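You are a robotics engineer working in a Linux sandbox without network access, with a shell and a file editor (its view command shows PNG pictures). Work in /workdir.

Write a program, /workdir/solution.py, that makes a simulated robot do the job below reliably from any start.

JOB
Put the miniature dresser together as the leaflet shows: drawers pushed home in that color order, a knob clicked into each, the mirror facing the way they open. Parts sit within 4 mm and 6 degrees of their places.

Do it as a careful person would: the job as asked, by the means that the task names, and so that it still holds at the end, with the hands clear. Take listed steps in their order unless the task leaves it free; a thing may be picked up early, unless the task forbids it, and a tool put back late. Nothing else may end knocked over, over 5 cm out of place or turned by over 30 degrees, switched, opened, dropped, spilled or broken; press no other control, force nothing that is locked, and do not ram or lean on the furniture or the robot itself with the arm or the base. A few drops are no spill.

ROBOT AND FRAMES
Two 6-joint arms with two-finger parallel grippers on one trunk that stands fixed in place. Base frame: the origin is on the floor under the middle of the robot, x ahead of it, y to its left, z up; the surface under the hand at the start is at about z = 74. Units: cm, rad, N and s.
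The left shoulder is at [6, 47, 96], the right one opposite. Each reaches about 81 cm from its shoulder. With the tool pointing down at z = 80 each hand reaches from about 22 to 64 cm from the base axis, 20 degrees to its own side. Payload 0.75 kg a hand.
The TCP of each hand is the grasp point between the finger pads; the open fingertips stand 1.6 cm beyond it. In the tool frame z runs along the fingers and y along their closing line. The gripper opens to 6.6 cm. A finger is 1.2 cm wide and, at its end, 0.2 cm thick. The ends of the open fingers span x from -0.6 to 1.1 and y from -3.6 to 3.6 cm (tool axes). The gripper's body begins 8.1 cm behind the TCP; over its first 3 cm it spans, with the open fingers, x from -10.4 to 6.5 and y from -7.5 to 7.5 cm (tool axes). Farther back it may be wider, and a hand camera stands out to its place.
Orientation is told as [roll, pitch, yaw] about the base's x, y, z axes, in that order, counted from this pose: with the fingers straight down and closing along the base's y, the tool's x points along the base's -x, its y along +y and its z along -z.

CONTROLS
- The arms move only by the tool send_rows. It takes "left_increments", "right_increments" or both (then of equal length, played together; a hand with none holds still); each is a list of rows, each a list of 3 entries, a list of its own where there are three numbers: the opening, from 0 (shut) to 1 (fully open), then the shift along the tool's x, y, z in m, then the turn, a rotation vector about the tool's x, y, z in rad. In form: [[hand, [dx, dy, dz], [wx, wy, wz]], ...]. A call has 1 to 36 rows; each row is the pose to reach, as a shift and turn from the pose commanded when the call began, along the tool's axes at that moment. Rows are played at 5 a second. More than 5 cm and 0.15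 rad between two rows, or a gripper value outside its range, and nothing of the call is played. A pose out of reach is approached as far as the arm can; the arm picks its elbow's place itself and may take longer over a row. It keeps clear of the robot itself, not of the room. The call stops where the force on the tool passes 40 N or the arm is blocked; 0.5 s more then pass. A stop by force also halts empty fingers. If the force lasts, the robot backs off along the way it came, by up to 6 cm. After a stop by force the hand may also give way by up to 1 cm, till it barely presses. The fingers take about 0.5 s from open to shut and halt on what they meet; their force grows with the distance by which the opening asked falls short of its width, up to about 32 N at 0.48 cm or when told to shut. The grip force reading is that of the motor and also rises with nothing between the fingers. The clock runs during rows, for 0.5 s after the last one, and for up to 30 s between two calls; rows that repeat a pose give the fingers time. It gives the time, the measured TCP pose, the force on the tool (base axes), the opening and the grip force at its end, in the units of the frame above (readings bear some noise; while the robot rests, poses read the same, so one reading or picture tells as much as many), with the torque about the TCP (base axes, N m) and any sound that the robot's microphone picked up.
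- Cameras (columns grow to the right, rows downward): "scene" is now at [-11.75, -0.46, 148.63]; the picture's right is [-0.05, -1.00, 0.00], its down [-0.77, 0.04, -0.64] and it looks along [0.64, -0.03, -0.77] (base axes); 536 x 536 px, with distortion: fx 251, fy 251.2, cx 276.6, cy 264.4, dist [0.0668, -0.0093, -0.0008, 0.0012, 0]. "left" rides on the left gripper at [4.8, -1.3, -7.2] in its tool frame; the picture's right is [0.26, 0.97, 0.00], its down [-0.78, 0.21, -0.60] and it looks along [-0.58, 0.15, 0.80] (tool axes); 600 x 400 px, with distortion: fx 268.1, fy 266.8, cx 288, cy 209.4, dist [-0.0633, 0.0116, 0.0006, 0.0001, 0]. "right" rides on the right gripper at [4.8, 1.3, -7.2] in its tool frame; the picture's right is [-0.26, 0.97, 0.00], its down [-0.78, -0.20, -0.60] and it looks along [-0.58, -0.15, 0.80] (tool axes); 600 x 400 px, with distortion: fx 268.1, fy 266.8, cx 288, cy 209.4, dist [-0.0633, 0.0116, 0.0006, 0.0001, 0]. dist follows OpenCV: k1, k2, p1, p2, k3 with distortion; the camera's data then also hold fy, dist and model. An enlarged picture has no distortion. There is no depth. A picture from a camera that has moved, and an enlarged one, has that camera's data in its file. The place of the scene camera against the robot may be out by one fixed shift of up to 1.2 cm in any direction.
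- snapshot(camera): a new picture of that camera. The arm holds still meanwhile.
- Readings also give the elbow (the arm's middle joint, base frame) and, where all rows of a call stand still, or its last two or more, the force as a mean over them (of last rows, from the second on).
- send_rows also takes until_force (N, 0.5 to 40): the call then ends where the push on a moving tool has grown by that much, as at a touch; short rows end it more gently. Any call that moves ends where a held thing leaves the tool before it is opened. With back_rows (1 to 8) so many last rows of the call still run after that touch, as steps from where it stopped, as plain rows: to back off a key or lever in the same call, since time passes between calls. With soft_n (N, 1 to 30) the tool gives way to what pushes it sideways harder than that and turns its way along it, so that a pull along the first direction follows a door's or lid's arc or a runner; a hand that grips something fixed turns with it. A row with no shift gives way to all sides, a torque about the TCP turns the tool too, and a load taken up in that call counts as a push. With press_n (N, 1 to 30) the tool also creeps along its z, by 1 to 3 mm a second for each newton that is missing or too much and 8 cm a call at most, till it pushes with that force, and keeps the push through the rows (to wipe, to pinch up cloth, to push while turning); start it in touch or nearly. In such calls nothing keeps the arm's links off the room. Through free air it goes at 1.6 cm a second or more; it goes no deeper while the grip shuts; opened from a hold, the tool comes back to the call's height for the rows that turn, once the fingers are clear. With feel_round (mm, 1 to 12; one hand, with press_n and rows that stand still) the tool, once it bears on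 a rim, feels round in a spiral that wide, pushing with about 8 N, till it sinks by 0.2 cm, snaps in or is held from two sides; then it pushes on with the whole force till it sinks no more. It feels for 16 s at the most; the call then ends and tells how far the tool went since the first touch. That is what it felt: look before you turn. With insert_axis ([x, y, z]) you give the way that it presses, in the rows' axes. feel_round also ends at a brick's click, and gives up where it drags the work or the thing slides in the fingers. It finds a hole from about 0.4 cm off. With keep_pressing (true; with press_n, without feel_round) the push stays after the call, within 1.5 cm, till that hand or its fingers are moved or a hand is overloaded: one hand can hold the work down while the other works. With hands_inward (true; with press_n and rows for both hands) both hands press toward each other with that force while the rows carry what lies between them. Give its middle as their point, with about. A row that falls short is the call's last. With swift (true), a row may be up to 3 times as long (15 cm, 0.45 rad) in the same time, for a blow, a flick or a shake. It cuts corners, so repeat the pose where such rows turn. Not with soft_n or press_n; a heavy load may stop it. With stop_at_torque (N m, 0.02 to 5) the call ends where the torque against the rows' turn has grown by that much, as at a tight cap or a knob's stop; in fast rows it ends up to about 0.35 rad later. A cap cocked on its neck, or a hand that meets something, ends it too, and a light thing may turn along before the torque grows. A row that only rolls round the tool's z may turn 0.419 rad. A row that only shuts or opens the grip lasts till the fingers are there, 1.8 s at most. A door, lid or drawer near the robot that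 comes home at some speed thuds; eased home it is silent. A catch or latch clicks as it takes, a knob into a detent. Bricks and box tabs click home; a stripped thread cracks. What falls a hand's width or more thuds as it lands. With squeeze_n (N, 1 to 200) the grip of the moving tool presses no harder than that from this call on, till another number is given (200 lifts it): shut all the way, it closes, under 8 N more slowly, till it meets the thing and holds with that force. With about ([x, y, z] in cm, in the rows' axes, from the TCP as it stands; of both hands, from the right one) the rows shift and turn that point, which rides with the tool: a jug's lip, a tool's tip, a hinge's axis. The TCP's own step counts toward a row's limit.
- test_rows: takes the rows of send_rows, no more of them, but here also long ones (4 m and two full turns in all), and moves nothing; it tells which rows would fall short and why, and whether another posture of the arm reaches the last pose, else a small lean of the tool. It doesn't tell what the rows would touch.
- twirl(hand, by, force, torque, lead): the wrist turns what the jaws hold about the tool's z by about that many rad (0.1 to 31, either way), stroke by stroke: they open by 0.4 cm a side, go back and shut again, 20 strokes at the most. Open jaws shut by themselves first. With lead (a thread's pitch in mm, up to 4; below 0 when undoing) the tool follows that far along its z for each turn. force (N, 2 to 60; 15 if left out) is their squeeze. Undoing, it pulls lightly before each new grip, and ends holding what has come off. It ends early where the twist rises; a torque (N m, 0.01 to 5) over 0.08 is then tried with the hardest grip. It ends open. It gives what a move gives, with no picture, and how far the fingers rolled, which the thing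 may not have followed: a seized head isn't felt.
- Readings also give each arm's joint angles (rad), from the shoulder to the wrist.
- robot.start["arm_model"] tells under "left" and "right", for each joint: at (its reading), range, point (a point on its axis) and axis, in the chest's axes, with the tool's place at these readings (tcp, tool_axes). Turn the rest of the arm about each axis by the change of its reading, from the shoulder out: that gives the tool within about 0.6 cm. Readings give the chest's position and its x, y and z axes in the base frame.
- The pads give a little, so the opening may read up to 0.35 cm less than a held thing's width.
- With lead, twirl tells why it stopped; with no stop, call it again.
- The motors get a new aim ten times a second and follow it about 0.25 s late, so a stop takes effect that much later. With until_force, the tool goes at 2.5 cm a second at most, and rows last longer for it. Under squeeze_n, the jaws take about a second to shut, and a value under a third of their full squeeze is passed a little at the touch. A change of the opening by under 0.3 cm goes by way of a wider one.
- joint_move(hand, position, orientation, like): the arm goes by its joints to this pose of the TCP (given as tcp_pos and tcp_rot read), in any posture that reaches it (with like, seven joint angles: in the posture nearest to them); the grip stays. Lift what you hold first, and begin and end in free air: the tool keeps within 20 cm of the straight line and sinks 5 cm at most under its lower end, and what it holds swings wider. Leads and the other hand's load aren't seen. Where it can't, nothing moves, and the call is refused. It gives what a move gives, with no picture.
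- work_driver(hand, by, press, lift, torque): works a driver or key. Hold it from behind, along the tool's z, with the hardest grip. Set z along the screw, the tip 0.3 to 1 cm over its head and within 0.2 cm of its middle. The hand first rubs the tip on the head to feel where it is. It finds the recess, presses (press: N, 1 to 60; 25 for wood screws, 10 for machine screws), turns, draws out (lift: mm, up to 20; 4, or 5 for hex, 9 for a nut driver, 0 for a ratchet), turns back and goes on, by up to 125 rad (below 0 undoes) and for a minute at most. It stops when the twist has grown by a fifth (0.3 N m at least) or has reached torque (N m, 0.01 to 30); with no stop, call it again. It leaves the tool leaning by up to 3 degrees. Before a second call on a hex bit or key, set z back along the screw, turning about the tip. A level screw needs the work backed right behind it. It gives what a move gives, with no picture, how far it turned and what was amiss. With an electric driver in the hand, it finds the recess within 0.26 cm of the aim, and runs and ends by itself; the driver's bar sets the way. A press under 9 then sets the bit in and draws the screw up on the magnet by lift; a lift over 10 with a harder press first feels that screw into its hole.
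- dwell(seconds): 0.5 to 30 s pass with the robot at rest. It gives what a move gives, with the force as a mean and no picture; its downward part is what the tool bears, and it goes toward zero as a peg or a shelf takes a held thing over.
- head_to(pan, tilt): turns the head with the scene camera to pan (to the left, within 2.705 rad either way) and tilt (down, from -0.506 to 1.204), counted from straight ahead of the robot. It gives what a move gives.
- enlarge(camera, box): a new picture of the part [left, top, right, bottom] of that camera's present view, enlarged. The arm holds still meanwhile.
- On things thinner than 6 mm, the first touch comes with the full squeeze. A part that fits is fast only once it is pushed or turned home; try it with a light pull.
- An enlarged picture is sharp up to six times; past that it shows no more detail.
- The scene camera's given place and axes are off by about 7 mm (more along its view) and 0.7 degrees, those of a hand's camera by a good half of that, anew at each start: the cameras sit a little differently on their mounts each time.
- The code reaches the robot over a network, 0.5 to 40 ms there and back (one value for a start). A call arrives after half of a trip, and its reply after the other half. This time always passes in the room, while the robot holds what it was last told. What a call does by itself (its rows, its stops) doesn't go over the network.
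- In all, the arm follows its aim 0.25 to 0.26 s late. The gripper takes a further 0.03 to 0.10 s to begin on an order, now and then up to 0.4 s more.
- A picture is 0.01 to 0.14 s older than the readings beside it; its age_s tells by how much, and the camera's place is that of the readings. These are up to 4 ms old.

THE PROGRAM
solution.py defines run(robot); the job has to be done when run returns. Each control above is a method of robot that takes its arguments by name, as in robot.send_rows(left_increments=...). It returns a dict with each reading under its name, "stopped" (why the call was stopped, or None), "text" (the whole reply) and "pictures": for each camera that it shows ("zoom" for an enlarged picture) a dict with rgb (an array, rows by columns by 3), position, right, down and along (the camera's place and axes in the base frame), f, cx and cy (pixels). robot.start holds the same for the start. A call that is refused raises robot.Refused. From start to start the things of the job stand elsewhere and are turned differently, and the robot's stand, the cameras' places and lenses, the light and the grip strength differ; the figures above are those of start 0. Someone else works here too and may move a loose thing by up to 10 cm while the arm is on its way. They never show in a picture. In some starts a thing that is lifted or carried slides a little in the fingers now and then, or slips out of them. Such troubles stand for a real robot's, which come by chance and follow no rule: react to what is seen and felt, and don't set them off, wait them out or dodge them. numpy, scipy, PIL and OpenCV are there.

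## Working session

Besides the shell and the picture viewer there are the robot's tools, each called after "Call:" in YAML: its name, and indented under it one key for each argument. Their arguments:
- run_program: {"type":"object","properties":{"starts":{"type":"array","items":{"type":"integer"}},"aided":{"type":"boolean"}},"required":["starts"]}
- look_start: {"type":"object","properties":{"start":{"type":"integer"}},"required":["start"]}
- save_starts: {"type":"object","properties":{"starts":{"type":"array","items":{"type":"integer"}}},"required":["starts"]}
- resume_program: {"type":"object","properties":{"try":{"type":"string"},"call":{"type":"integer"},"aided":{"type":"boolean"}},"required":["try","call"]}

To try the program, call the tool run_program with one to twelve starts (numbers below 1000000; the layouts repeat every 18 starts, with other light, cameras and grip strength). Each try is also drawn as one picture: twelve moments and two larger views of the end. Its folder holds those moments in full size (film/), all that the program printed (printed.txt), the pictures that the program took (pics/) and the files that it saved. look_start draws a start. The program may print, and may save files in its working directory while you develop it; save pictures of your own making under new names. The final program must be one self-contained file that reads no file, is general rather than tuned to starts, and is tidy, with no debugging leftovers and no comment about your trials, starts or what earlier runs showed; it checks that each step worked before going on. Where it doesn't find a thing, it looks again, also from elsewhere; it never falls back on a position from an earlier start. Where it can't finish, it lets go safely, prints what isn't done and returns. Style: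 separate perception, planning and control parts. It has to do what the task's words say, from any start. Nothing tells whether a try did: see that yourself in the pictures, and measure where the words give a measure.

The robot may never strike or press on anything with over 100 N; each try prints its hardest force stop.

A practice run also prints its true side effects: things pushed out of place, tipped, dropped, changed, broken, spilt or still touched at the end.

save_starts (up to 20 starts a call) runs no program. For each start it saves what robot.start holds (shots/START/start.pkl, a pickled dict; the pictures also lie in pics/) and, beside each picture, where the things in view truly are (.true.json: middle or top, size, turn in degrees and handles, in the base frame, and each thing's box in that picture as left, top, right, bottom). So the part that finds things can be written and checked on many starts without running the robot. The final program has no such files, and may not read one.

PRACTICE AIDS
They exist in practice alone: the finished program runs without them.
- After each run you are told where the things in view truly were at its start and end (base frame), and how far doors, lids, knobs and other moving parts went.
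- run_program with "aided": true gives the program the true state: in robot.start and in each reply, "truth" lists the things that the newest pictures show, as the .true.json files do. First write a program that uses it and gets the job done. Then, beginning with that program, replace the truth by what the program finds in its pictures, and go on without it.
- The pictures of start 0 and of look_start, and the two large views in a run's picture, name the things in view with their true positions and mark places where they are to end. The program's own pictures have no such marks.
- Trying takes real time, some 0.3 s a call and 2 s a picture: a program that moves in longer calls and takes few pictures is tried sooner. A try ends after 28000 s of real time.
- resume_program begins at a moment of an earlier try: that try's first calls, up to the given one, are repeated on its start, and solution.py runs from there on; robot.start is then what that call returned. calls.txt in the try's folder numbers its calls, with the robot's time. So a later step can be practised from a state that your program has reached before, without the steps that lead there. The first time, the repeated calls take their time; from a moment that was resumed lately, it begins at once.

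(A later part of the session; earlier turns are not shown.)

```bash
cd /workdir; cat src/g_skills.py src/h_job.py
```

```text
# ======================================================================================
# Control: taking, carrying and fitting parts
# ======================================================================================

class Worker:
    """The skills that the job is made of. Each one checks its result and raises a Setback if that is wrong."""

    PARK = (26.0, 41.0, 110.0)

    def __init__(self, robot):
        self.scene = Scene()
        self.arms = [Arm(robot, side) for side in ("left", "right")]
        self.eyes = Eyes(robot, self.scene, self.arms)
        self.setbacks = 0

    def other(self, arm):
        return self.arms[arm is self.arms[0]]

    def space(self, arm, width=None, part=None, tool=None, ignore=()):
        """The room for an arm that holds what it holds now, or else this part with the tool at this pose."""
        part = part or arm.held
        carried = self.scene.family(part) if part else []
        load = apply(inverse(arm.tool if tool is None else tool), skin(carried)) if carried else None
        bodies = [body for body in self.scene.solids() if body not in carried and body not in ignore]
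        return Space(arm.model, bodies, max(arm.width, arm.opening) if width is None else width, self.other(arm).balls(), load)

    def travel(self, arm, posture):
        path = self.space(arm).route(arm.q, posture)
        if path is None:
            raise Setback(f"no free way for the {arm.side} arm")
        arm.refuge = None
        arm.follow(path[1:])

    def go(self, arm, tool):
        posture, reached = arm.model.solve(tool)
        if not reached:
            raise Setback(f"a pose is out of the {arm.side} arm's reach")
        self.travel(arm, posture)

    def park(self, arm):
        posture = arm.motors.solve(pose(TOOL_DOWN, np.multiply(self.PARK, (1, -arm.motors.sign, 1))))[0]
        if np.abs(posture - arm.q).max() > 0.08:
            self.travel(arm, posture)

    def survey(self):
        for arm in self.arms:
            self.park(arm)
        self.eyes.survey()

    def get_ready(self):
        self.eyes.face_bench()
        for arm in self.arms:
            arm.synchronise()
        self.survey()

    def calibrate(self, arm):
        """Look at the things on this arm's side from some postures, each time the least certain one."""
        self.eyes.find_fingers(arm)
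        middles = np.array([body.middle for body in self.scene.anchors() if body.shape.radius > 3])
        target = middles[np.argsort(middles[:, 1] * arm.model.sign)[:5]].mean(0)
        seen, tried = self.eyes.look(arm) is not None, [arm.q]
        for _ in range(7):
            postures = viewpoints(self.space(arm), arm.mount, target, (24, 30))[:120]
            worth = [math.sqrt(np.trace(arm.model.covariance(q)[3:, 3:])) * min(1, np.abs(q - tried).max(1).min())
                     / (4 + norm(q - arm.q)) for q in postures]
            self.travel(arm, postures[np.argmax(worth)])
            tried.append(arm.q)
            seen += self.eyes.look(arm) is not None
            if seen >= 4:
                return self.park(arm)
        raise Setback(f"the {arm.side} hand's camera does not make out the parts")

    def seek(self, parts):
        """Make sure that the place of one of these parts is known; if need be, look from over each end of the bench."""
        def found():
            return [part for part in parts if part in self.scene.known]

        if not found():
            self.survey()
        far = self.scene.sill.world[0, 3] - 4
        for arm, x, y in itertools.product(self.arms, (far, far - 22), (4, 20, 36)):
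            if found():
                break
            self.park(self.other(arm))
            target = np.array([x, -arm.model.sign * y, TABLE])
            for posture in viewpoints(self.space(arm), arm.mount, target, (22, 28))[:1]:
                self.travel(arm, posture)
                self.eyes.search_by_hand(arm, parts)
        if not found():
            raise Setback(f"the {parts[0].name} is not to be found")
        return found()

    def recover(self):
        """After a setback: come clear of the work, keep hold of a light part, and look at everything anew."""
        for arm in self.arms:
            with suppress(Setback):
                if arm.held:
                    self.check_hold(arm)
            if arm.held is self.scene.carcass:
                arm.straight(shift(z=TABLE - apply(arm.held.world, CARCASS.hull)[:, 2].min()) @ arm.tool, 0.8, free=False)
                self.let_go(arm)
            elif arm.grip and not arm.held:
                self.open_up(arm)
            elif arm.refuge is not None:
                arm.straight(arm.refuge, 0.8, free=False)
            arm.refuge = None
            arm.synchronise()
        self.survey()

    def leave_off(self):
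        """Put back what the hands hold, and bring them clear."""
        for arm in self.arms:
            if part := arm.held:
                self.put(self.plan(part, [Place(arm.origin, 3.0)] if part.shape in (SHELF, MIRROR) else self.stops(part)))
            self.park(arm)

    # ---- taking and setting down

    def stops(self, part, site=None):
        return free_places(self.scene, part, self.setbacks, site)

    def plan(self, part, goals, stops=(), lift=3.0):
        """The best move for which the arm has room on the way."""
        holding = [arm for arm in self.arms if arm.held is part]
        if holding:
            planner = MovePlanner(self.scene, holding, part, [Grip(inverse(part.local), holding[0].width, holding[0].grip.opening, 0)])
            moves = itertools.chain(planner.onward(goals, True), planner.onward(stops, False))
        else:
            moves = MovePlanner(self.scene, self.arms, part).moves(goals, stops, lift, self.setbacks)
        for move in itertools.islice(moves, 40):
            arm, tool = move.arm, move.start @ move.grip.tool
            space = self.space(arm, move.grip.width, part, tool, [self.scene.bench] * (part is self.scene.carcass))
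            if part is self.scene.carcass:
                way = swing(space, part.shape.hull, move.grip, move.start, move.end)
            else:
                ends = arm.model.solve(np.array([shift(z=lift) @ tool, move.place.lift @ move.end @ move.grip.tool]))[0]
                way = space.route(*ends)
            if way is not None:
                return move
        raise NoPlan(f"no way to move the {part.name}")

    def sight(self, arm, part, shifts=0.5, yaw=4, close=None):
        """Measure a resting part's place with the hand's camera."""
        if self.eyes.look(arm, [sliding(part, shifts, yaw)], close) is None:
            raise Setback(f"the {part.name} is not where it was thought to be")

    def in_hand(self, arm, scale=1.0):
        """The freedom of a part between the pads."""
        return Freedom(arm.held, np.array([0.25, 0.05, 0.25]) * scale, np.array([1.5, 4, 1.5]) * scale, arm.tool, apply(arm.tool, PINCH))

    def pinch(self, arm, part, grip, base):
        """Close the fingers on a part, which is or rides on a base that rests on the bench."""
        arm.opening = grip.opening
        self.go(arm, part.world @ grip.tool @ shift(z=-BACK_OFF))
        self.sight(arm, base)
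        if gap(arm.tool, part.world @ grip.tool @ shift(z=-BACK_OFF))[0] > 0.4:
            arm.straight(part.world @ grip.tool @ shift(z=0.7 - BACK_OFF))
            self.sight(arm, base, 0.2, 2)
        arm.refuge = arm.tool
        arm.straight(part.world @ grip.tool, 1.2)
        arm.set_fingers(0)
        arm.grip, arm.pinched = grip, arm.width
        if not max(grip.width - 0.4, grip.width / 3) < arm.width < 1.1 * grip.width + 0.3:
            raise Setback(f"the fingers missed the {part.name}")

    def take(self, part, move):
        arm, grip = move.arm, move.grip
        part.put(move.start)
        self.park(self.other(arm))
        self.pinch(arm, part, grip, part)
        error = difference(inverse(arm.tool) @ part.world @ grip.tool, np.eye(4)) * (1, 0, 1, 0, 1, 0)
        arm.held, arm.origin, arm.refuge = part, part.world, shift(z=3) @ arm.tool
        part.parent, part.local = arm.hand, moved(np.eye(4), error) @ inverse(grip.tool)

    def check_hold(self, arm):
        if arm.width < max(arm.pinched - 1.0, 0.4 * arm.pinched):
            part, arm.held, arm.servos.load = arm.held, None, 0.0
            self.scene.forget(part)
            raise Setback(f"the {part.name} slipped out of the fingers")

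    def carry(self, arm, move, lift=3.0):
        """Lift the held part and bring it over its place."""
        arm.straight(shift(z=lift) @ arm.tool, 1.2)
        self.check_hold(arm)
        self.go(arm, move.place.lift @ move.end @ inverse(arm.held.local))
        arm.refuge = arm.tool
        self.check_hold(arm)

    def open_up(self, arm):
        arm.set_fingers(arm.grip.opening)
        arm.grip, arm.refuge = None, arm.tool @ shift(z=-BACK_OFF)
        arm.straight(arm.refuge, 1.5)

    def let_go(self, arm, parent=None):
        part, arm.held, arm.servos.load = arm.held, None, 0.0
        part.attach(parent)
        self.open_up(arm)
        return part

    def lower(self, arm, world, press=0.15):
        """Bring the held part straight to a pose, and the aim a little farther down."""
        arm.straight(shift(z=-press) @ world @ inverse(arm.held.local), 0.8, free=False)

    def set_down(self, arm, move):
        self.eyes.look(arm, [self.in_hand(arm)])
        self.lower(arm, move.end)
        part = self.let_go(arm)
        part.put(move.end)
        self.sight(arm, part)

    def swing_carcass(self, arm, move):
        carcass = arm.held
        arm.servos.load = 0.35 + 0.04 * (len(self.scene.family(carcass)) - 1)
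        arm.model.loosen(2)
        space = self.space(arm, ignore=[self.scene.bench])
        poses = swing(space, carcass.shape.hull, move.grip, carcass.world, move.end)
        if poses is None:
            raise Setback("no room to turn the carcass")
        arm.through(poses @ inverse(carcass.local))
        self.check_hold(arm)
        for scale in (1.5, 0.4):
            self.eyes.look(arm, [self.in_hand(arm, scale)], close=apply(carcass.world, carcass.shape.hull))
            arm.straight(shift(z=1.0) @ move.end @ inverse(carcass.local), 0.8, free=False)
        self.lower(arm, move.end, 0.3)
        self.let_go(arm).put(move.end)
        self.sight(arm, carcass, 0.7, 4, apply(carcass.world, carcass.shape.hull))

    def fetch(self, part, goals, stops=(), lift=3.0):
        """Take the part in a grip that suits one of the goals, after changes of grip at the stops if need be."""
        for _ in range(4):
            self.seek([part])
            move = self.plan(part, goals, stops, lift)
            if move.arm.held is not part:
                self.take(part, move)
            if move.last:
                return move
            self.put(move)
            self.survey()
        raise Setback(f"too many changes of grip on the {part.name}")

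    def put(self, move):
        if move.arm.held is self.scene.carcass:
            self.swing_carcass(move.arm, move)
        else:
            self.carry(move.arm, move)
            self.set_down(move.arm, move)

    # ---- fitting parts together

    def sight_seat(self, arm, seat, scale=1.0):
        """Measure the held part against its seat."""
        part = arm.held
        around = np.vstack([apply(world, part.shape.hull) for world in (part.world, seat.pose(0))])
        wide = np.vstack([around, apply(seat.base.world, seat.base.shape.hull)]) if part.shape.radius < 6 else around
        freedoms = [self.in_hand(arm, scale), sliding(seat.base, 0.3 * scale, 2 * scale, 0.04, 0.6)]
        if seat.frame.parent is not seat.base:
            freedoms.append(Freedom(seat.frame.parent, (0.08, 0.08, 0.04), 0.3, seat.base.world))
        if self.eyes.look(arm, freedoms, wide, around if part.shape is KNOB else None) is None:
            raise Setback(f"the {part.name} and its seat are not where they were thought to be")
        return seat.offset(part)

    def guide(self, arm, seat, way):
        """Lead the held part through poses, or offsets from its seat, in touch with other things."""
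        poses = np.array([seat.pose(*step) if isinstance(step, tuple) else step for step in way])
        return arm.through(shift(*seat.allowance) @ poses @ inverse(arm.held.local), free=False)

    def align(self, arm, seat, offsets):
        """Bring the held part near to a pose before its seat, and measure it there."""
        part = arm.held
        for k in range(3):
            self.sight_seat(arm, seat, 0.3 if k else 1.0)
            aim = seat.pose(*offsets)
            if gap(aim @ seat.tip, part.world @ seat.tip)[0] < 0.45:
                return
            self.guide(arm, seat, line(part.world, aim, 0.5, 0.03))

    def steer(self, arm, seat, offsets):
        """Run the held part up to a pose before its seat. If the readings show a miss, back off and allow for it."""
        part, aim = arm.held, seat.pose(*offsets)
        for k in range(4):
            if k:
                self.guide(arm, seat, [seat.pose(offsets[0] + height, *offsets[1:]) for height in (0.3, 0.7)])
            self.guide(arm, seat, line(part.world, aim, 0.25, 0.02))
            miss = ((part.world - aim) @ seat.tip)[:3, 3]
            miss -= seat.out * (seat.out @ miss)
            if norm(miss) < 0.08 or k == 3:
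                return
            seat.allowance -= 0.8 * miss * min(1, 0.25 / norm(miss))

    def enter(self, arm, seat):
        """Get the held part's tip into the mouth of its seat."""
        part = arm.held
        for attempt in range(len(seat.AIMS)):
            far, near, way = seat.way_in(attempt)
            self.align(arm, seat, far)
            self.steer(arm, seat, near)
            self.guide(arm, seat, way)
            seat.allowance *= 0
            with suppress(Setback):
                if self.sight_seat(arm, seat, 0.5)[2] < seat.inside:
                    return
            self.guide(arm, seat, line(part.world, seat.pose(far[0] + 0.7), 0.5))
        raise Setback(f"the {part.name} does not go in")

    def press_home(self, arm, seat, height=0.0, press=0.5):
        """Slide the held part down to a height over its seat, and put the aim a little lower."""
        now = seat.offset(arm.held)[2]
        self.guide(arm, seat, [(h,) for h in np.r_[np.arange(now - 0.5, height + 0.5, -0.7), np.arange(min(now, height + 0.5), height - press, -0.2), height - press]])
        if press:
            self.guide(arm, seat, [(height,)])

    def bring(self, part, base, local, stops=()):
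        """Take a part and bring it before its seat on the base."""
        move = self.fetch(part, [Seat(base, local, part.shape).place()], stops)
        self.carry(move.arm, move)
        return move.arm, Seat(base, local, part.shape, move.twin)

    def put_aside(self, part, site):
        """Bring a drawer to a free place off the site, or a knob into the holder."""
        places = self.stops(part, site)
        holes = holder_seats(self.scene) if part.shape is KNOB else []
        move = self.fetch(part, holes or places, places if holes else ())
        if holes:
            self.carry(move.arm, move)
            self.enter(move.arm, Seat(self.scene.holder, inverse(self.scene.holder.world) @ move.end, KNOB))
            self.let_go(move.arm)
        else:
            self.put(move)

    def fit(self, part, base, local, stops=()):
        """Take a part, put it into its seat on the base and let go."""
        arm, seat = self.bring(part, base, local, stops)
        self.enter(arm, seat)
        self.press_home(arm, seat)
        if self.sight_seat(arm, seat, 0.5)[2] > 0.25:
            raise Setback(f"the {part.name} does not go home")
        self.let_go(arm, base).local = seat.frame.local

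    def start_drawer(self, drawer, local, stops):
        """Put a drawer into its bay as far as the fingers allow, and let go."""
        arm, seat = self.bring(drawer, self.scene.carcass, local, stops)
        self.enter(arm, seat)
        heights = np.arange(seat.release + 0.6, 2.9, -0.1)
        postures = arm.model.solve(np.array([seat.pose(height) for height in heights]) @ inverse(drawer.local))[0]
        room = Space(arm.model, self.scene.family(seat.base), arm.grip.opening).clearance(postures)
        self.press_home(arm, seat, heights[max(0, np.minimum.accumulate(room > 0.2).sum() - 1)], 0.0)
        height = self.sight_seat(arm, seat, 0.5)[2]
        if height > seat.release + 0.5:
            raise Setback(f"the {drawer.name} drawer sticks")
        droop = np.interp(height, (3.6, 4.0, 5.6), (0, 0.13, 0.19))
        self.let_go(arm, seat.base).local = local @ shift(z=-2) @ spin(X, droop) @ shift(0, -height, 2)

    def sight_drawer(self, arm, drawer, seat, spread):
        """How far a drawer stands out of its bay."""
        carcass = seat.base
        loose = Freedom(drawer, (0.1, spread, 0.12), (0.3 + 3 * spread, 0.3, 0.5 + spread), carcass.world)
        if self.eyes.look(arm, [loose, sliding(carcass, 0.3, 2)], apply(carcass.world, CARCASS.hull)) is None:
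            raise Setback(f"the {drawer.name} drawer is not where it was thought to be")
        return seat.offset(drawer)[2]

    def push_drawer(self, drawer, local):
        """Push a drawer home with the shut fingers. They wiggle at the end, so that its front does not catch."""
        seat = Seat(self.scene.carcass, local, drawer.shape)
        height = seat.offset(drawer)[2]
        pokes = MovePlanner(self.scene, self.arms, drawer, drawer_pokes()).touches(Place(seat.pose(0), height + 2.5, 0, seat.out))
        for arm, poke in pokes[self.setbacks:][:1]:
            self.park(self.other(arm))
            arm.opening = 0.0
            self.go(arm, seat.pose(height + 2.5) @ poke.tool)
            height, arm.refuge = self.sight_drawer(arm, drawer, seat, 0.5), arm.tool
            for wiggle in (0.1, 0.25, 0.35):
                way = [seat.pose(h, 0, -0.12 * max(h - 2.5, 0)) for h in np.arange(height + 1.0, 1.3, -0.5)]
                way += [seat.pose(h, wiggle * (1, 1, -1, -1)[k % 4]) for k, h in enumerate(np.arange(1.3, -0.45, -0.1))] + [seat.pose(-0.45)]
                arm.straight(way[0] @ poke.tool)
                arm.through(np.array(way) @ poke.tool, free=False)
                arm.straight(seat.pose(3.0) @ poke.tool, 1.0, free=False)
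                drawer.local = local @ shift(y=-0.3)
                height = self.sight_drawer(arm, drawer, seat, 0.4)
                if height < 0.25:
                    drawer.local = local
                    return
        raise Setback(f"the {drawer.name} drawer does not go home")

    def steady(self, arm):
        """Hold the dresser by its top and press it onto the bench."""
        top, room = self.scene.top, self.space(arm, 4.2)
        for _, grip in MovePlanner(self.scene, [arm], top).touches(Place(top.world, 3.0)):
            if Space(arm.model, [], 4.2, room.other).clearance(arm.model.solve((top.world @ grip.tool)[None])[0])[0] > 2:
                self.pinch(arm, top, grip, self.scene.carcass)
                return arm.straight(shift(z=-0.5) @ arm.tool, 0.3, free=False)
        raise Setback("no room to hold the dresser")

    def click_in(self, knob, drawer, stops):
        """Press a knob into a drawer till it snaps, while the other hand holds the dresser."""
        arm, seat = self.bring(knob, drawer, KNOB_SEAT, stops)
        helper, snaps = self.other(arm), arm.snaps
        self.steady(helper)
        self.enter(arm, seat)
        for height in np.arange(-0.3, -2.0, -0.3):
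            if arm.snaps > snaps or self.guide(arm, seat, [(height + 0.15,), (height,)]):
                break
        arm.follow([arm.q], free=False)
        if arm.snaps == snaps:
            raise Setback(f"the knob does not click into the {drawer.name} drawer")
        self.let_go(arm, drawer).local = seat.frame.local
        self.open_up(helper)
        return arm


# ======================================================================================
# The job
# ======================================================================================

class Job:
    """The steps of the leaflet. The scene tells which of them are done, so each can be begun again after a setback."""

    MOST_SETBACKS = 6

    def __init__(self, robot):
        self.robot, self.worker = robot, Worker(robot)
        self.scene, self.site, self.pushed = self.worker.scene, None, set()

    def steps(self):
        """For each step: its name, whether it is done, and what does it."""
        scene, carcass = self.scene, self.scene.carcass
        shelved, topped = [shelf.under(carcass) for shelf in scene.shelves], scene.top.under(carcass)
        steps = [("get ready", self.site is not None, self.get_ready),
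                 ("lay the carcass down", all(shelved) or self.carcass_at(Site.lying, 2.5), self.lay_down)]
        steps += [(f"fit shelf {k + 1}", done, partial(self.fit_shelf, k)) for k, done in enumerate(shelved)]
        steps += [("stand the carcass up", topped or self.carcass_at(Site.standing, 3.0), self.stand_up), ("fit the top", topped, self.fit_top)]
        for drawer, local in zip(scene.drawers, DRAWER_SEATS):
            steps.append((f"fit the {drawer.name} drawer", drawer in self.pushed, partial(self.fit_drawer, drawer, local)))
        for drawer in scene.drawers:
            steps.append((f"fit the {drawer.name} drawer's knob", any(knob.under(drawer) for knob in scene.knobs), partial(self.fit_knob, drawer)))
        return steps + [("fit the mirror", scene.mirror.under(carcass), self.fit_mirror)]

    def carcass_at(self, place, reach):
        if self.site is None or self.scene.carcass not in self.scene.loose():
            return False
        distance, angle = gap(self.scene.carcass.world, place(self.site))
        return distance < reach and angle < 0.3

    def get_ready(self):
        worker = self.worker
        worker.get_ready()
        if self.scene.rack not in self.scene.known:
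            raise Setback("the rack of parts is not to be found")
        for arm in worker.arms:
            worker.calibrate(arm)
        worker.seek([self.scene.carcass])
        self.site = Site.choose(self.scene, worker.arms)
        if self.site is None:
            raise Setback("there is no room on the bench")

    def clear_site(self):
        """Move what is in the way and can be moved now."""
        worker, scene, stuck = self.worker, self.scene, []
        for _ in range(12):
            held = [arm.held for arm in worker.arms if arm.held in scene.drawers + scene.knobs]
            blockers = held or [part for part in self.site.blockers(scene, worker.arms) if part not in stuck]
            if not blockers:
                return
            try:
                worker.put_aside(blockers[0], self.site)
                worker.survey()
                stuck = []
            except NoPlan:
                stuck.append(blockers[0])

    def move_carcass(self, goals):
        self.clear_site()
        site = self.site
        stops = [Place(site.standing(site.x + along, yaw), 2.0) for along in (9, 14, 19) for yaw in np.radians(range(-150, 181, 30))]
        self.worker.put(self.worker.fetch(self.scene.carcass, goals, stops, 2.0))

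    def lay_down(self):
        self.move_carcass([Place(self.site.lying(), 2.0)])

    def stand_up(self):
        site = self.site
        self.move_carcass([Place(site.standing(site.STAND_X + x, yaw), 2.0, abs(x) + 6 * abs(yaw)) for x in (0, -1, 1) for yaw in (0, -0.17, 0.17)])

    def fit_shelf(self, index):
        self.worker.fit(self.scene.shelves[index], self.scene.carcass, SHELF_SEATS[index])

    def fit_top(self):
        scene = self.scene
        self.worker.fit(scene.top, scene.carcass, TOP_SEAT, self.worker.stops(scene.top))

    def fit_drawer(self, drawer, local):
        worker = self.worker
        if not drawer.under(self.scene.carcass):
            worker.start_drawer(drawer, local, worker.stops(drawer))
        worker.push_drawer(drawer, local)
        self.pushed.add(drawer)

    def fit_knob(self, drawer):
        worker, scene = self.worker, self.scene
        knobs = [arm.held for arm in worker.arms if arm.held] or worker.seek([knob for knob in scene.knobs if not knob.under(scene.carcass)])
        knob = min(knobs, key=lambda knob: MovePlanner(scene, worker.arms, knob).taking_costs().min())
        arm = worker.click_in(knob, drawer, worker.stops(knob))
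        if worker.sight_drawer(arm, drawer, Seat(scene.carcass, DRAWER_SEATS[scene.drawers.index(drawer)], drawer.shape), 0.2) > 0.25:
            self.pushed.remove(drawer)

    def fit_mirror(self):
        self.worker.fit(self.scene.mirror, self.scene.carcass, MIRROR_SEAT)

    def attempt(self, name, step):
        """Do one step, or else count a setback."""
        worker = self.worker
        try:
            if worker.setbacks and self.site is not None:
                worker.recover()
            if self.next_step()[0] == name:
                step()
                worker.survey()
                worker.setbacks = 0
        except (Setback, self.robot.Refused) as setback:
            worker.setbacks += 1
            print(f"{name}: {setback}")

    def next_step(self):
        return next(((name, step) for name, done, step in self.steps() if not done), (None, None))

    def run(self):
        for _ in range(90):
            name, step = self.next_step()
            if name is None or self.worker.setbacks > self.MOST_SETBACKS:
                break
            self.attempt(name, step)
        left = [name for name, done, _ in self.steps() if not done]
        if left:
            with suppress(Setback, self.robot.Refused):
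                self.worker.recover()
            with suppress(Setback, self.robot.Refused):
                self.worker.leave_off()
        print("Not done: " + "; ".join(left) if left else "The dresser is together.")


def run(robot):
    Job(robot).run()
```

```bash
cd /workdir; cat src/f_control.py; cat dev/tail.py; cat dev/build.py
```

```text
# ======================================================================================
# Control: the arms and the cameras
# ======================================================================================

class Setback(Exception):
    """A step did not go as planned; the scene has to be looked at anew."""


class NoPlan(Setback):
    """There is no way to move a part as things stand."""


class Calibration(Kinematics):
    """Where the hand truly is for given joint readings, learnt from its camera by a Kalman filter.

    The state holds the joints' offsets, a shift of the shoulder, an offset at the fingertips and a
    local error, which fades as the arm moves on.
    """

    JOINTS, BASE, TIP, LOCAL = slice(0, 6), slice(6, 9), slice(9, 15), slice(15, 21)
    SPREAD = np.r_[0.02, 0.02, 0.02, 0.045, 0.045, 0.045, 1.0, 1.0, 0.4, [0.12] * 3, [0.008] * 3, [0.14] * 3, [0.006] * 3]

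    def __init__(self, side, chest):
        super().__init__(side, chest)
        self.state, self.doubt = np.zeros(21), np.diag(self.SPREAD ** 2)

    def corrections(self):
        tip, local = self.state[self.TIP], self.state[self.LOCAL]
        return pose(turn(tip[3:]), tip[:3]), turn(local[3:]), local[:3] + self.state[self.BASE]

    def links(self, q):
        elbow, wrist, tool, axes = super().links(q + self.state[self.JOINTS])
        tip, rotation, step = self.corrections()
        tool = tool @ tip
        tool[..., :3, :3], tool[..., :3, 3] = rotation @ tool[..., :3, :3], tool[..., :3, 3] + step
        return elbow + step, wrist + step, tool, axes

    def solve(self, tool):
        tip, rotation, step = self.corrections()
        tool = np.array(tool, float)
        tool[..., :3, :3], tool[..., :3, 3] = rotation.T @ tool[..., :3, :3], tool[..., :3, 3] - step
        q = super().solve(tool @ inverse(tip))[0] - self.state[self.JOINTS]
        return q, ((q > JOINT_LOW) & (q < JOINT_HIGH)).all(-1)

    def slopes(self, q):
        return np.hstack([self.jacobian(q), np.eye(6, 3), np.kron(np.eye(2), self.tool(q)[:3, :3]), np.eye(6)])

    def covariance(self, q, slack=0.0):
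        slopes = self.slopes(q)
        return slopes @ self.doubt @ slopes.T + np.diag((slack * self.SPREAD[self.LOCAL]) ** 2)

    def drift(self, travel):
        """The joints have moved by so much (rad)."""
        kept = np.ones(21)
        kept[self.LOCAL] = math.exp(-travel / 0.8)
        self.state, self.doubt = self.state * kept, self.doubt * np.outer(kept, kept) + np.diag(self.SPREAD ** 2 * (1 - kept ** 2))

    def loosen(self, factor):
        """Something, such as a load, may have bent the arm by this many times the local error."""
        self.doubt[self.LOCAL, self.LOCAL] += np.diag((factor * self.SPREAD[self.LOCAL]) ** 2)

    def observe(self, q, tool, covariance):
        """Take over a fit that began from this filter's own pose and covariance."""
        expected = self.covariance(q)
        gain = self.doubt @ self.slopes(q).T @ np.linalg.inv(expected)
        self.state = self.state + gain @ difference(tool, self.tool(q))
        self.state[self.LOCAL] += difference(tool, self.tool(q))
        self.doubt = self.doubt - gain @ (expected - covariance) @ gain.T


class Servos:
    """How far each joint stays behind its aim, from weight and friction; refined after every free move."""

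    # Per joint (mrad): friction, friction per N m, sag per N m, offset.
    PRIOR = np.array([(4.5, 0, 0, 0), (6, 1.5, -2.7, 0), (5, 1.0, -2.7, 0), (5, 0, -9, 0), (3.5, 0, -6, 0), (6, 0, 0, 0)], float)
    SPREAD = np.array([(1.5, 0, 0, 1), (2, 0.6, 0.6, 2), (2, 0.6, 0.6, 2), (2, 2, 3, 1), (1.5, 1, 2, 1), (2, 0, 0, 1)], float)

    def __init__(self, motors):
        self.motors, self.load = motors, 0.0
        self.values, self.doubts = self.PRIOR.copy(), np.array([np.diag(spread ** 2) for spread in self.SPREAD])

    def features(self, q, ways):
        elbow, wrist, tool, axes = self.motors.links(q)
        shoulder = self.motors.shoulder
        pivots, torques = np.array([shoulder, shoulder, elbow, wrist, wrist, wrist]), np.zeros(6)
        for mass, centre, joints in ((0.8, 0.2 * shoulder + 0.8 * elbow, 2), (0.7, (elbow + wrist) / 2, 3),
                                     (0.9, wrist + 9 * tool[:3, 2], 5), (self.load, tool[:3, 3], 5)):
            torques[:joints] += (axes * np.cross(centre - pivots, -0.098 * mass * Z)).sum(1)[:joints]
        return np.c_[ways, ways * np.abs(torques), torques, np.ones(6)]

    def lag(self, q, ways):
        return (self.features(q, ways) * self.values).sum(1) / 1000

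    def learn(self, q, ways, lags, joints):
        features = self.features(q, ways)
        for j in np.flatnonzero(joints):
            miss, pull = 1000 * lags[j] - features[j] @ self.values[j], self.doubts[j] @ features[j]
            if abs(miss) < 12:
                gain = pull / (features[j] @ pull + 1.5 ** 2)
                self.values[j] += gain * miss
                self.doubts[j] += np.diag(self.SPREAD[j] ** 2) * 0.003 - np.outer(gain, pull)


class Arm:
    """One arm. It is told true tool poses or joint postures, and keeps frames of its parts up to date."""

    OPEN = 6.6

    def __init__(self, robot, side):
        self.robot, self.side = robot, side
        chest = robot.start["chest position"]
        self.motors, self.model = Kinematics(side, chest), Calibration(side, chest)
        self.servos = Servos(self.motors)
        self.hand = Frame(np.eye(4), None, PALM)
        self.fingers = {way: Frame(np.eye(4), self.hand, shape) for way, shape in FINGERS.items()}
        self.limbs = [Frame(np.eye(4), None, LIMB) for _ in range(2)]
        self.q, self.snaps = self.motors.from_reading(robot.start[side + "_joint angles"]), 0
        self.read(robot.start)
        self.mount = inverse(self.motors.tool(self.q)) @ camera_pose(robot.start["pictures"][side])
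        self.camera = Frame(self.mount, self.hand, LENS)
        self.bodies = [self.hand, self.camera, *self.fingers.values(), *self.limbs]
        self.aim, self.ways, self.opening = self.q.copy(), np.zeros(6), self.OPEN
        self.palette = self.held = self.grip = self.pinched = self.origin = self.refuge = None

    @property
    def tool(self):
        return self.hand.world

    def read(self, reply):
        """Take the posture from the tool pose as read, which is finer than the joint angles as read."""
        self.reply, self.width = reply, reply[self.side + "_gripper_width"]
        self.snaps += any(word in str(reply.get("heard")) for word in ("snap", "click"))
        rotation = Rotation.from_euler("xyz", reply[self.side + "_tcp_rot"]).as_matrix() @ TOOL_DOWN
        q, coarse = self.motors.solve(pose(rotation, reply[self.side + "_tcp_pos"]))[0], self.motors.from_reading(reply[self.side + "_joint angles"])
        q = q if np.abs(q - coarse).max() < 0.02 else coarse
        self.model.drift(norm((q - self.q) * (1, 1, 1, 0.6, 0.6, 0.6)))
        self.q = q
        self.place_frames()

    def place_frames(self):
        elbow, wrist, self.hand.local, _ = self.model.links(self.q)
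        for way, finger in self.fingers.items():
            finger.local = shift(y=way * self.width / 2)
        for limb, start, end in zip(self.limbs, (self.model.shoulder, elbow), (elbow, wrist)):
            limb.local = frame(end - start, (0.01, 0.02, 1), start)

    def balls(self):
        centres, radii = arm_balls(self.model, self.q, hand_balls(self.width))
        chosen = (radii > 0) | (np.arange(len(radii)) % 10 == 4) | (np.arange(len(radii)) % 10 == 9)
        return centres[chosen], np.maximum(radii[chosen], 1.2)

    def synchronise(self):
        """Make the pose that rows count from a known one."""
        tool = self.motors.tool(self.aim)
        orientation = Rotation.from_matrix(tool[:3, :3] @ TOOL_DOWN).as_euler("xyz")
        self.read(self.robot.joint_move(hand=self.side, position=tool[:3, 3].tolist(), orientation=orientation.tolist(),
                                        like=self.motors.to_reading(self.aim).tolist()))

    def rows(self, aims):
        """Rows through these aims, with more put in where two lie too far apart; and the aims of all rows."""
        back, rows, reached = inverse(self.motors.tool(self.aim)), [], [self.aim]
        for aim in aims:
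            distance, angle = gap(self.motors.tool(aim), self.motors.tool(reached[-1]))
            reached += list(np.linspace(reached[-1], aim, int(max(distance / 4.6, angle / 0.14)) + 2)[1:])
        for tool in back @ self.motors.tool(np.array(reached[1:])):
            rows.append([min(1.0, self.opening / self.OPEN), (tool[:3, 3] / 100).tolist(), turn_vector(tool).tolist()])
        return rows, reached[1:]

    def play(self, aims, **options):
        """Send the motors through these aims. Gives the reason if the robot stopped on the way."""
        while len(aims):
            rows, aims = self.rows(aims)
            reply = self.robot.send_rows(**{self.side + "_increments": rows[:36]}, **options)
            self.aim, aims = aims[:36][-1], aims[36:]
            self.read(reply)
            short = any("out of reach" in key for key in reply)
            if reply["stopped"] or short:
                self.aim, self.ways = self.q.copy(), np.zeros(6)
                if short:
                    self.synchronise()
                return reply["stopped"] or "a pose is out of reach"
        return None

    def aims_for(self, postures):
        """Aims that lead the joints through these postures in spite of their lag."""
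        aims, last = [], self.q.copy()
        for q in postures:
            moving = np.abs(q - last) > 6e-4
            self.ways, last = np.where(moving, np.sign(q - last), self.ways), np.where(moving, q, last)
            aims.append(q + self.servos.lag(q, self.ways))
        return aims

    def follow(self, postures, free=True, **options):
        """Move through the postures. In free air a stop is a setback, and the servos' lag is learnt."""
        postures = np.vstack([self.q, postures])
        aims = self.aims_for(postures[1:])
        stopped = self.play(aims + aims[-1:], **options)
        if stopped and free:
            raise Setback(f"the {self.side} arm stopped: {stopped}")
        if free:
            lately = postures[-1] - postures[max(0, len(postures) - 4)]
            self.servos.learn(self.q, self.ways, self.aim - self.q, lately * self.ways > 0.008)
        return stopped

    def through(self, tools, **options):
        postures, reached = self.model.solve(np.array(tools))
        if not reached.all() or np.abs(np.diff(np.vstack([self.q, postures]), axis=0)).max() > 0.8:
            raise Setback(f"the {self.side} arm cannot reach a pose")
        return self.follow(postures, **options)

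    def straight(self, tool, step=2.0, **options):
        return self.through(line(self.tool, tool, step, 0.05 * step), **options)

    def set_fingers(self, opening, squeeze=200):
        """Open or shut the fingers and wait till they rest."""
        self.opening = opening
        for _ in range(3):
            before = self.width
            self.play([self.aim], squeeze_n=squeeze)
            if abs(self.width - before) < 0.1 or abs(self.width - opening) < 0.15:
                break


def camera_pose(picture):
    return pose(Rotation.from_matrix(np.c_[picture["right"], picture["down"], picture["along"]]).as_matrix(), picture["position"])


class Eyes:
    """Takes pictures, and brings the scene and the arms' calibration into line with them."""

    HEAD = (0.0, 0.9)
    FIELD = np.array([(x, y, TABLE) for x in (20, 62) for y in (-46, 46)] + [(56, 0, TABLE + 24), (15, 0, TABLE)], float)

    def __init__(self, robot, scene, arms):
        self.robot, self.scene, self.arms = robot, scene, arms
        self.robot_bodies = [body for arm in arms for body in arm.bodies]
        self.lenses = dict(robot.start["pictures"])
        self.camera = self.palette = None

    def scenery(self):
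        return self.scene.known + self.robot_bodies

    def box(self, name, camera, points, margin):
        """The corners of these points' patch in a camera's plain picture."""
        lens, local = self.lenses[name], apply(inverse(camera.world), points)
        plane = local[:, :2] / np.maximum(local[:, 2:], 1)
        radial = np.minimum((plane ** 2).sum(1, keepdims=True), 1.5)
        pixels = plane * (1 + lens["dist"][0] * radial + lens["dist"][1] * radial ** 2) * lens["f"] + (lens["cx"], lens["cy"])
        return pixels.min(0) - margin, pixels.max(0) + margin

    def enlarged(self, name, low, high, most=6.0):
        size = np.array(self.lenses[name]["rgb"].shape[1::-1])
        half = size / 2 * np.clip(((high - low) / size).max(), 1 / most, 1)
        middle = np.clip((low + high) / 2, half, size - half)
        return self.robot.enlarge(camera=name, box=[int(v) for v in np.rint(np.r_[middle - half, middle + half])])["pictures"]["zoom"]

    def face_bench(self):
        self.robot.head_to(pan=self.HEAD[0], tilt=self.HEAD[1])
        self.robot.dwell(seconds=0.6)
        self.camera = Frame(camera_pose(self.robot.snapshot(camera="scene")["pictures"]["scene"]))

    def panorama(self):
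        low, high = self.box("scene", self.camera, self.FIELD, 4)
        side = high[1] - low[1]
        lefts = np.linspace(low[0], high[0] - side, math.ceil((high[0] - low[0]) / (0.96 * side)))
        view = View(stitch([self.enlarged("scene", np.array([left, low[1]]), np.array([left + side, high[1]])) for left in lefts]), self.camera)
        if self.palette is None:
            spots = np.stack(np.meshgrid(np.arange(25, 50), np.arange(-35, 36), [TABLE]), -1).reshape(-1, 1, 3)
            self.palette = Palette.of_bench(view.sample(view.project(spots)[0])[:, 0])
        view.palette = self.palette
        return view

    def close_up(self, points):
        return View(self.enlarged("scene", *self.box("scene", self.camera, points, 5)), self.camera, self.palette)

    def hand_view(self, arm, points=None):
        if points is None:
            picture = self.robot.snapshot(camera=arm.side)["pictures"][arm.side]
        else:
            picture = self.enlarged(arm.side, *self.box(arm.side, arm.camera, points, 25), most=2.5)
        view = View(picture, arm.camera)
        grid = pixel_grid((8, 8), view.size - 8, 16).reshape(-1, 2)
        bench = (cast(arm.camera.world[:3, 3], view.rays(grid), self.scenery())[2] == BENCH) & (self.scene.room_at(view.on_level(grid, TABLE)) > 1.5)
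        palette = Palette.of_bench(view.sample(grid[bench, None])[:, 0]) if bench.sum() > 60 else None
        arm.palette = view.palette = palette or arm.palette
        return view

    def survey(self):
        """Look over the whole bench with the scene camera."""
        scene, view = self.scene, self.panorama()
        if scene.rack in scene.known:
            scene.check(view, self.robot_bodies)
            scene.search(view, self.robot_bodies, unusual=True)
        elif scene.find_rack(view, self.robot_bodies):
            scene.search(view, self.robot_bodies)
            scene.adjust(view, self.robot_bodies)
            for rider in (scene.mirror, *scene.shelves):
                rider.attach(None)
        scene.map_bench(view, self.robot_bodies)

    def search_by_hand(self, arm, parts):
        if fit := self.look(arm):
            self.scene.search(fit.views[0], self.robot_bodies, parts, unusual=True)

    def find_fingers(self, arm):
        """Measure where the hand's camera sits from how it sees the fingers."""
        view = self.hand_view(arm)
        fingers = list(arm.fingers.values())
        freedom = Freedom(arm.camera, (0.2, 0.2, 0.35), 0.35, arm.camera.world, arm.camera.world[:3, 3])
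        fit = Fit([view], fingers, [freedom], fingers).restart(8, (20, 10, 6))
        if fit.match()[0] < 0.5:
            fit.set(0 * fit.values)

    def look(self, arm, freedoms=(), close=None, detail=None):
        """Fit the hand, and other free frames, to the hand's camera and perhaps to the scene camera's close-up.

        `close` and `detail` are the points that the scene camera and the hand's camera are to enlarge. A poor
        fit is tried again with wider freedoms. If none is borne out, nothing changes and the result is None.
        """
        views = [self.hand_view(arm, detail)] + ([self.close_up(close)] if close is not None else [])
        arm.model.loosen(0.25)
        best = (0.42, None, None, None)
        for slack, spread, turned in [(0, 1, 0)] + [(0, 3, 0), (0, 3, 1.2), (0, 3, -1.2)] * bool(freedoms) + [(4, 2, 0)]:
            hand = Freedom(arm.hand, covariance=arm.model.covariance(arm.q, slack), pivot=arm.tool[:3, 3])
            loose = [freedom.widened(spread, turned * (freedom is freedoms[0])) for freedom in freedoms]
            fit = Fit(views, self.scene.anchors(), [hand, *loose], self.scenery()).solve()
            edges, strokes = fit.match(view=views[0])
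            scores = [edges - 0.13] * int(strokes > 10) + [quality(fit, *self.scene.family(freedom.node)) for freedom in freedoms]
            score = min((score for score in scores if score is not None), default=0) - 0.05 * (spread > 1)
            best = max(best, (score, fit, fit.values, slack), key=lambda entry: entry[0])
            fit.set(0 * fit.values)
            if score > 0.55:
                break
        _, fit, values, slack = best
        if fit is not None:
            fit.set(values)
            root = fit.freedoms[0].root
            arm.model.loosen(slack)
            arm.model.observe(arm.q, arm.tool, root @ fit.covariance[:6, :6] @ root.T)
            arm.place_frames()
        return fit


# ================= DEV TAIL =================
import pickle, io, time, base64, traceback, zlib
np.set_printoptions(precision=2, suppress=True, linewidth=170)
_G = globals()
_print = print
def print(*a, **k):
    with open('trace.txt', 'a') as f: _print(*a, file=f)
    if not str(a[0]).startswith('  ') and not (str(a[0]).startswith('== ') and DEV.get('quiet') and not str(a[0]).startswith('== end')): _print(*a)
def _ids():
    d = {}
    for k, v in _G.items():
        if isinstance(v, Shape) or (isinstance(v, type) and v.__module__ == Shape.__module__): d[id(v)] = k
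    for i, v in enumerate(DRAWERS): d[id(v)] = 'DRAWERS[%d]' % i
    for i, v in FINGERS.items(): d[id(v)] = 'FINGERS[%d]' % i
    return d
def dumps(obj, pictures=False):
    ids = _ids()
    class P(pickle.Pickler):
        def persistent_id(self, o):
            if isinstance(o, Proxy): return '_ROBOT'
            if not pictures and isinstance(o, np.ndarray) and o.ndim == 3 and o.dtype == np.uint8 and o.shape[0] > 100: return 'np.zeros(%s,np.uint8)' % (o.shape,)
            return ids.get(id(o))
    f = io.BytesIO(); P(f).dump(obj); return zlib.compress(f.getvalue(), 1)
def loads(b):
    class U(pickle.Unpickler):
        def persistent_load(self, k): return eval(k, _G)
    return U(io.BytesIO(zlib.decompress(b))).load()
_ROBOT = None

class Proxy:
    def __init__(s, robot, n=0):
        s.robot, s.n, s.start, s.Refused, s.t, s.truth, s.pics, s.log = robot, n, robot.start, robot.Refused, 0, None, 0, []
    def __getattr__(s, name):
        def call(**k):
            r = getattr(s.robot, name)(**k); s.n += 1; s.t = r.get('t', s.t); s.last = r
            if r.get('truth'): s.truth = r['truth']
            s.log.append((s.n, name, k, {a: b for a, b in r.items() if a not in ('pictures', 'arm_model')}))
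            if any('out of reach' in a for a in r): print('   #%d REACH' % s.n, [b for a, b in r.items() if 'out of reach' in a])
            if r.get('stopped'): print('   #%d STOP %s' % (s.n, r['stopped']))
            for l in r.get('text', '').split('\n'):
                if l and name not in ('enlarge', 'snapshot') and not l.startswith(('t:', 'left', 'right', 'chest', 'head', 'stopped', 'truth', 'stops so far')): print('   #%d TEXT' % s.n, l[:200])
            return r
        return call
def draw(view, bodies, scenery, sc=1, gain=1.3):
    im = cv2.resize(np.clip(view.image[..., ::-1] * gain, 0, 255).astype(np.uint8), None, fx=sc, fy=sc, interpolation=cv2.INTER_CUBIC)
    for b in bodies:
        o = Outline(view, b, scenery)
        if not len(o.edge): continue
        o.measure(4); q = (np.minimum(o.strength / .5, 1) * np.exp(-.5 * (o.found / 1.2) ** 2)).max(1)
        for p, n, l, g in zip(o.pixels, o.across, o.length, q):
            t = n[::-1] * (1, -1) * l * .3; f = lambda v: tuple(int(x) for x in ((v + .5) * sc - .5) * 16)
            cv2.line(im, f(p - t), f(p + t), (0, 255, 0) if g > .45 else (255, 0, 255), 1, cv2.LINE_AA, 4)
    return im
def where(b):
    w = b.world
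    return '%s %s z%s x%s' % (b.name, b.middle.round(1), w[:3, 2].round(2), w[:3, 0].round(2))
def wrap_method(cls, name, before=None, after=None):
    f = getattr(cls, name)
    def g(self, *a, **k):
        c = before(self, *a, **k) if before else None
        r = f(self, *a, **k)
        if after: after(self, r, c, *a, **k)
        return r
    setattr(cls, name, g)
_RAW = []
def _view_after(self, r, c, picture, *a, **k): _RAW.append(picture)
wrap_method(View, '__init__', None, _view_after)
def _look_before(self, arm, freedoms=(), *a, **k):
    _RAW.clear(); return dumps((_JOB, arm, freedoms, a, k)), arm.tool.copy(), time.time(), [f.node.world for f in freedoms]
def _look_after(self, fit, c, arm, freedoms=(), *a, **k):
    n = _ROBOT.n; d = difference(arm.tool, c[1])
    s = '   #%d look %s %s hand %.2f %.1f' % (n, arm.side[0], 'FAIL' if fit is None else ' '.join('%.2f/%d' % fit.match(view=v) for v in fit.views), norm(d[:3]), np.degrees(norm(d[3:])))
    for f, w in zip(freedoms, c[3]):
        g = gap(f.node.local, f.prior); s += ' | %s q%.2f %.2f %.1f' % (f.node.name, (quality(fit, *self.scene.family(f.node)) or -1) if fit and f.node.shape else 0, g[0], np.degrees(g[1]))
    print(s, ' %.1fs' % (time.time() - c[2]), 'WIDE' * bool(fit and freedoms and fit.freedoms[1].root[0, 0] > 1.1 * freedoms[0].root[0, 0]))
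    raw = list(_RAW)
    open('l%04d.pk' % n, 'wb').write(pickle.dumps((c[0], [dict(p, rgb=cv2.imencode('.jpg', np.asarray(p['rgb']), [1, 97])[1]) for p in raw], _ROBOT.truth)))
    views = fit.views if fit else [View(p, cam) for p, cam in zip(raw, (arm.camera, self.camera))]
    ims = [draw(v, self.scene.anchors(), self.scenery()) for v in views]
    cv2.imwrite('l%04d.jpg' % n, np.hstack([cv2.resize(i, (i.shape[1] * 400 // i.shape[0], 400), interpolation=cv2.INTER_AREA) for i in ims]))
wrap_method(Eyes, 'look', _look_before, _look_after)
_PANO = []
wrap_method(Eyes, 'panorama', None, lambda self, r, c: _PANO.append(r))
def _survey_before(self): _RAW.clear(); return dumps(_JOB), {b: b.world for b in self.scene.known}, time.time()
def _survey_after(self, r, c):
    n, S = _ROBOT.n, self.scene; v = _PANO.pop()
    open('s%04d.pk' % n, 'wb').write(pickle.dumps((c[0], [dict(p, rgb=cv2.imencode('.jpg', np.asarray(p['rgb']), [1, 97])[1]) for p in _RAW], _ROBOT.truth)))
    cv2.imwrite('s%04d.jpg' % n, draw(v, S.anchors(), self.scenery()))
    print('   #%d survey missing %s moved %s %.1fs' % (n, [p.name for p in S.parts if p not in S.known],
          [(p.name, round(norm(p.world[:3, 3] - c[1][p][:3, 3]), 1)) for p in S.loose() if p in c[1] and norm(p.world[:3, 3] - c[1][p][:3, 3]) > .4], time.time() - c[2]))
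wrap_method(Eyes, 'survey', _survey_before, _survey_after)
def _plan_after(self, m, c, part, *a, **k):
    t = m.start @ m.grip.tool; e = m.end @ m.grip.tool
    print('   plan %s %s last=%s from %s along %s to %s along %s cam %s %.1fs' % (part.name, m.arm.side, m.last, t[:3, 3].round(0), t[:3, 2], e[:3, 3].round(0), e[:3, 2], e[:3, 0], time.time() - c))
wrap_method(Worker, 'plan', lambda *a, **k: time.time(), _plan_after)
wrap_method(Arm, 'set_fingers', None, lambda self, r, c, *a, **k: print('   #%d fingers %s -> %.2f' % (_ROBOT.n, a, self.width)))
def _off(seat, part): return seat.offset(part) * [1, 1, 1, 57, 57, 57]
def _true(name): return [(t['centre'], t['yaw'], t['tilt']) for t in _ROBOT.truth or () if name in t['name']]
wrap_method(Worker, 'sight_seat', None, lambda self, r, c, arm, seat, *a, **k: print('        seen', _off(seat, arm.held)))
for _m in ('guide',):
    wrap_method(Worker, _m, None, lambda self, r, c, arm, seat, *a, _m=_m, **k: print('   #%d %s' % (_ROBOT.n, _m), _off(seat, arm.held), arm.reply[arm.side + '_ft_force'], 'w%.2f' % arm.width))
_SERVO = []
wrap_method(Arm, 'play', lambda self, aims, **k: (self.q.copy(), self.aim.copy()), lambda self, r, c, aims, **k: _SERVO.append((_ROBOT.n, self.side, c[0], c[1], np.array(aims), self.q.copy(), self.servos.load, r, self.reply[self.side + '_ft_force'])))
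_FAILS = []
def checkpoint(job, index):
    open('c%02d.pk' % index, 'wb').write(pickle.dumps((_ROBOT.n, dumps(job))))
    pickle.dump((_SERVO, _ROBOT.log), open('log.pkl', 'wb'))
def run(robot):
    global _ROBOT, _JOB
    if DEV.get('state'):
        n, blob = pickle.loads(base64.b64decode(DEV['state'])); _ROBOT = Proxy(robot, n); _JOB = loads(blob)
    else:
        _ROBOT = Proxy(robot); _JOB = Job(_ROBOT)
    t0 = time.time()
    try:
        if 'experiment' in _G: return experiment(_JOB)
        attempt = Job.attempt
        def logged(job, name, step):
            i = [n for n, _, _ in job.steps()].index(name)
            if i >= DEV.get('stop', 99) or time.time() - t0 > DEV.get('limit', 4200): raise KeyboardInterrupt
            if not job.worker.setbacks: checkpoint(job, i)
            else: checkpoint(job, 50 + len(_FAILS)); _FAILS.append(i)
            print('== %d %s  #%d t=%.0f real=%.0f%s' % (i, name, _ROBOT.n, _ROBOT.t, time.time() - t0, ' c%d' % (49 + len(_FAILS)) if job.worker.setbacks else ''))
            attempt(job, name, step)
        Job.attempt = logged
        _JOB.run()
    except KeyboardInterrupt:
        pass
    except Exception:
        print(traceback.format_exc(limit=-4)[-900:])
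    finally:
        checkpoint(_JOB, 99); print('== end #%d t=%.0f real=%.0f' % (_ROBOT.n, _ROBOT.t, time.time() - t0))
# usage: build.py final | build.py [stop=N] [from=RUN:STEP] [exp=file]
import sys,glob,base64,pickle
src=''.join(open(f).read() for f in sorted(glob.glob('/workdir/src/*.py')))
if sys.argv[1:]!=['final']:
    o=dict(a.split('=') for a in sys.argv[1:]); DEV={'quiet':1}
    if 'stop' in o: DEV['stop']=int(o['stop'])
    if 'from' in o:
        r,k=o['from'].split(':'); d=glob.glob('/workdir/runs/'+r+'*')[0]; b=open(f'{d}/c{int(k):02d}.pk','rb').read()
        DEV.update(state=base64.b64encode(b).decode(),first=int(o.get('first',k))); print('resume',d.split('/')[-1],'call',pickle.loads(b)[0])
    src+=open('/workdir/dev/tail.py').read()+'DEV = %r\n'%DEV
    if 'exp' in o: src+=open(o['exp']).read()
compile(src,'solution.py','exec'); open('/workdir/solution.py','w').write(src)
```

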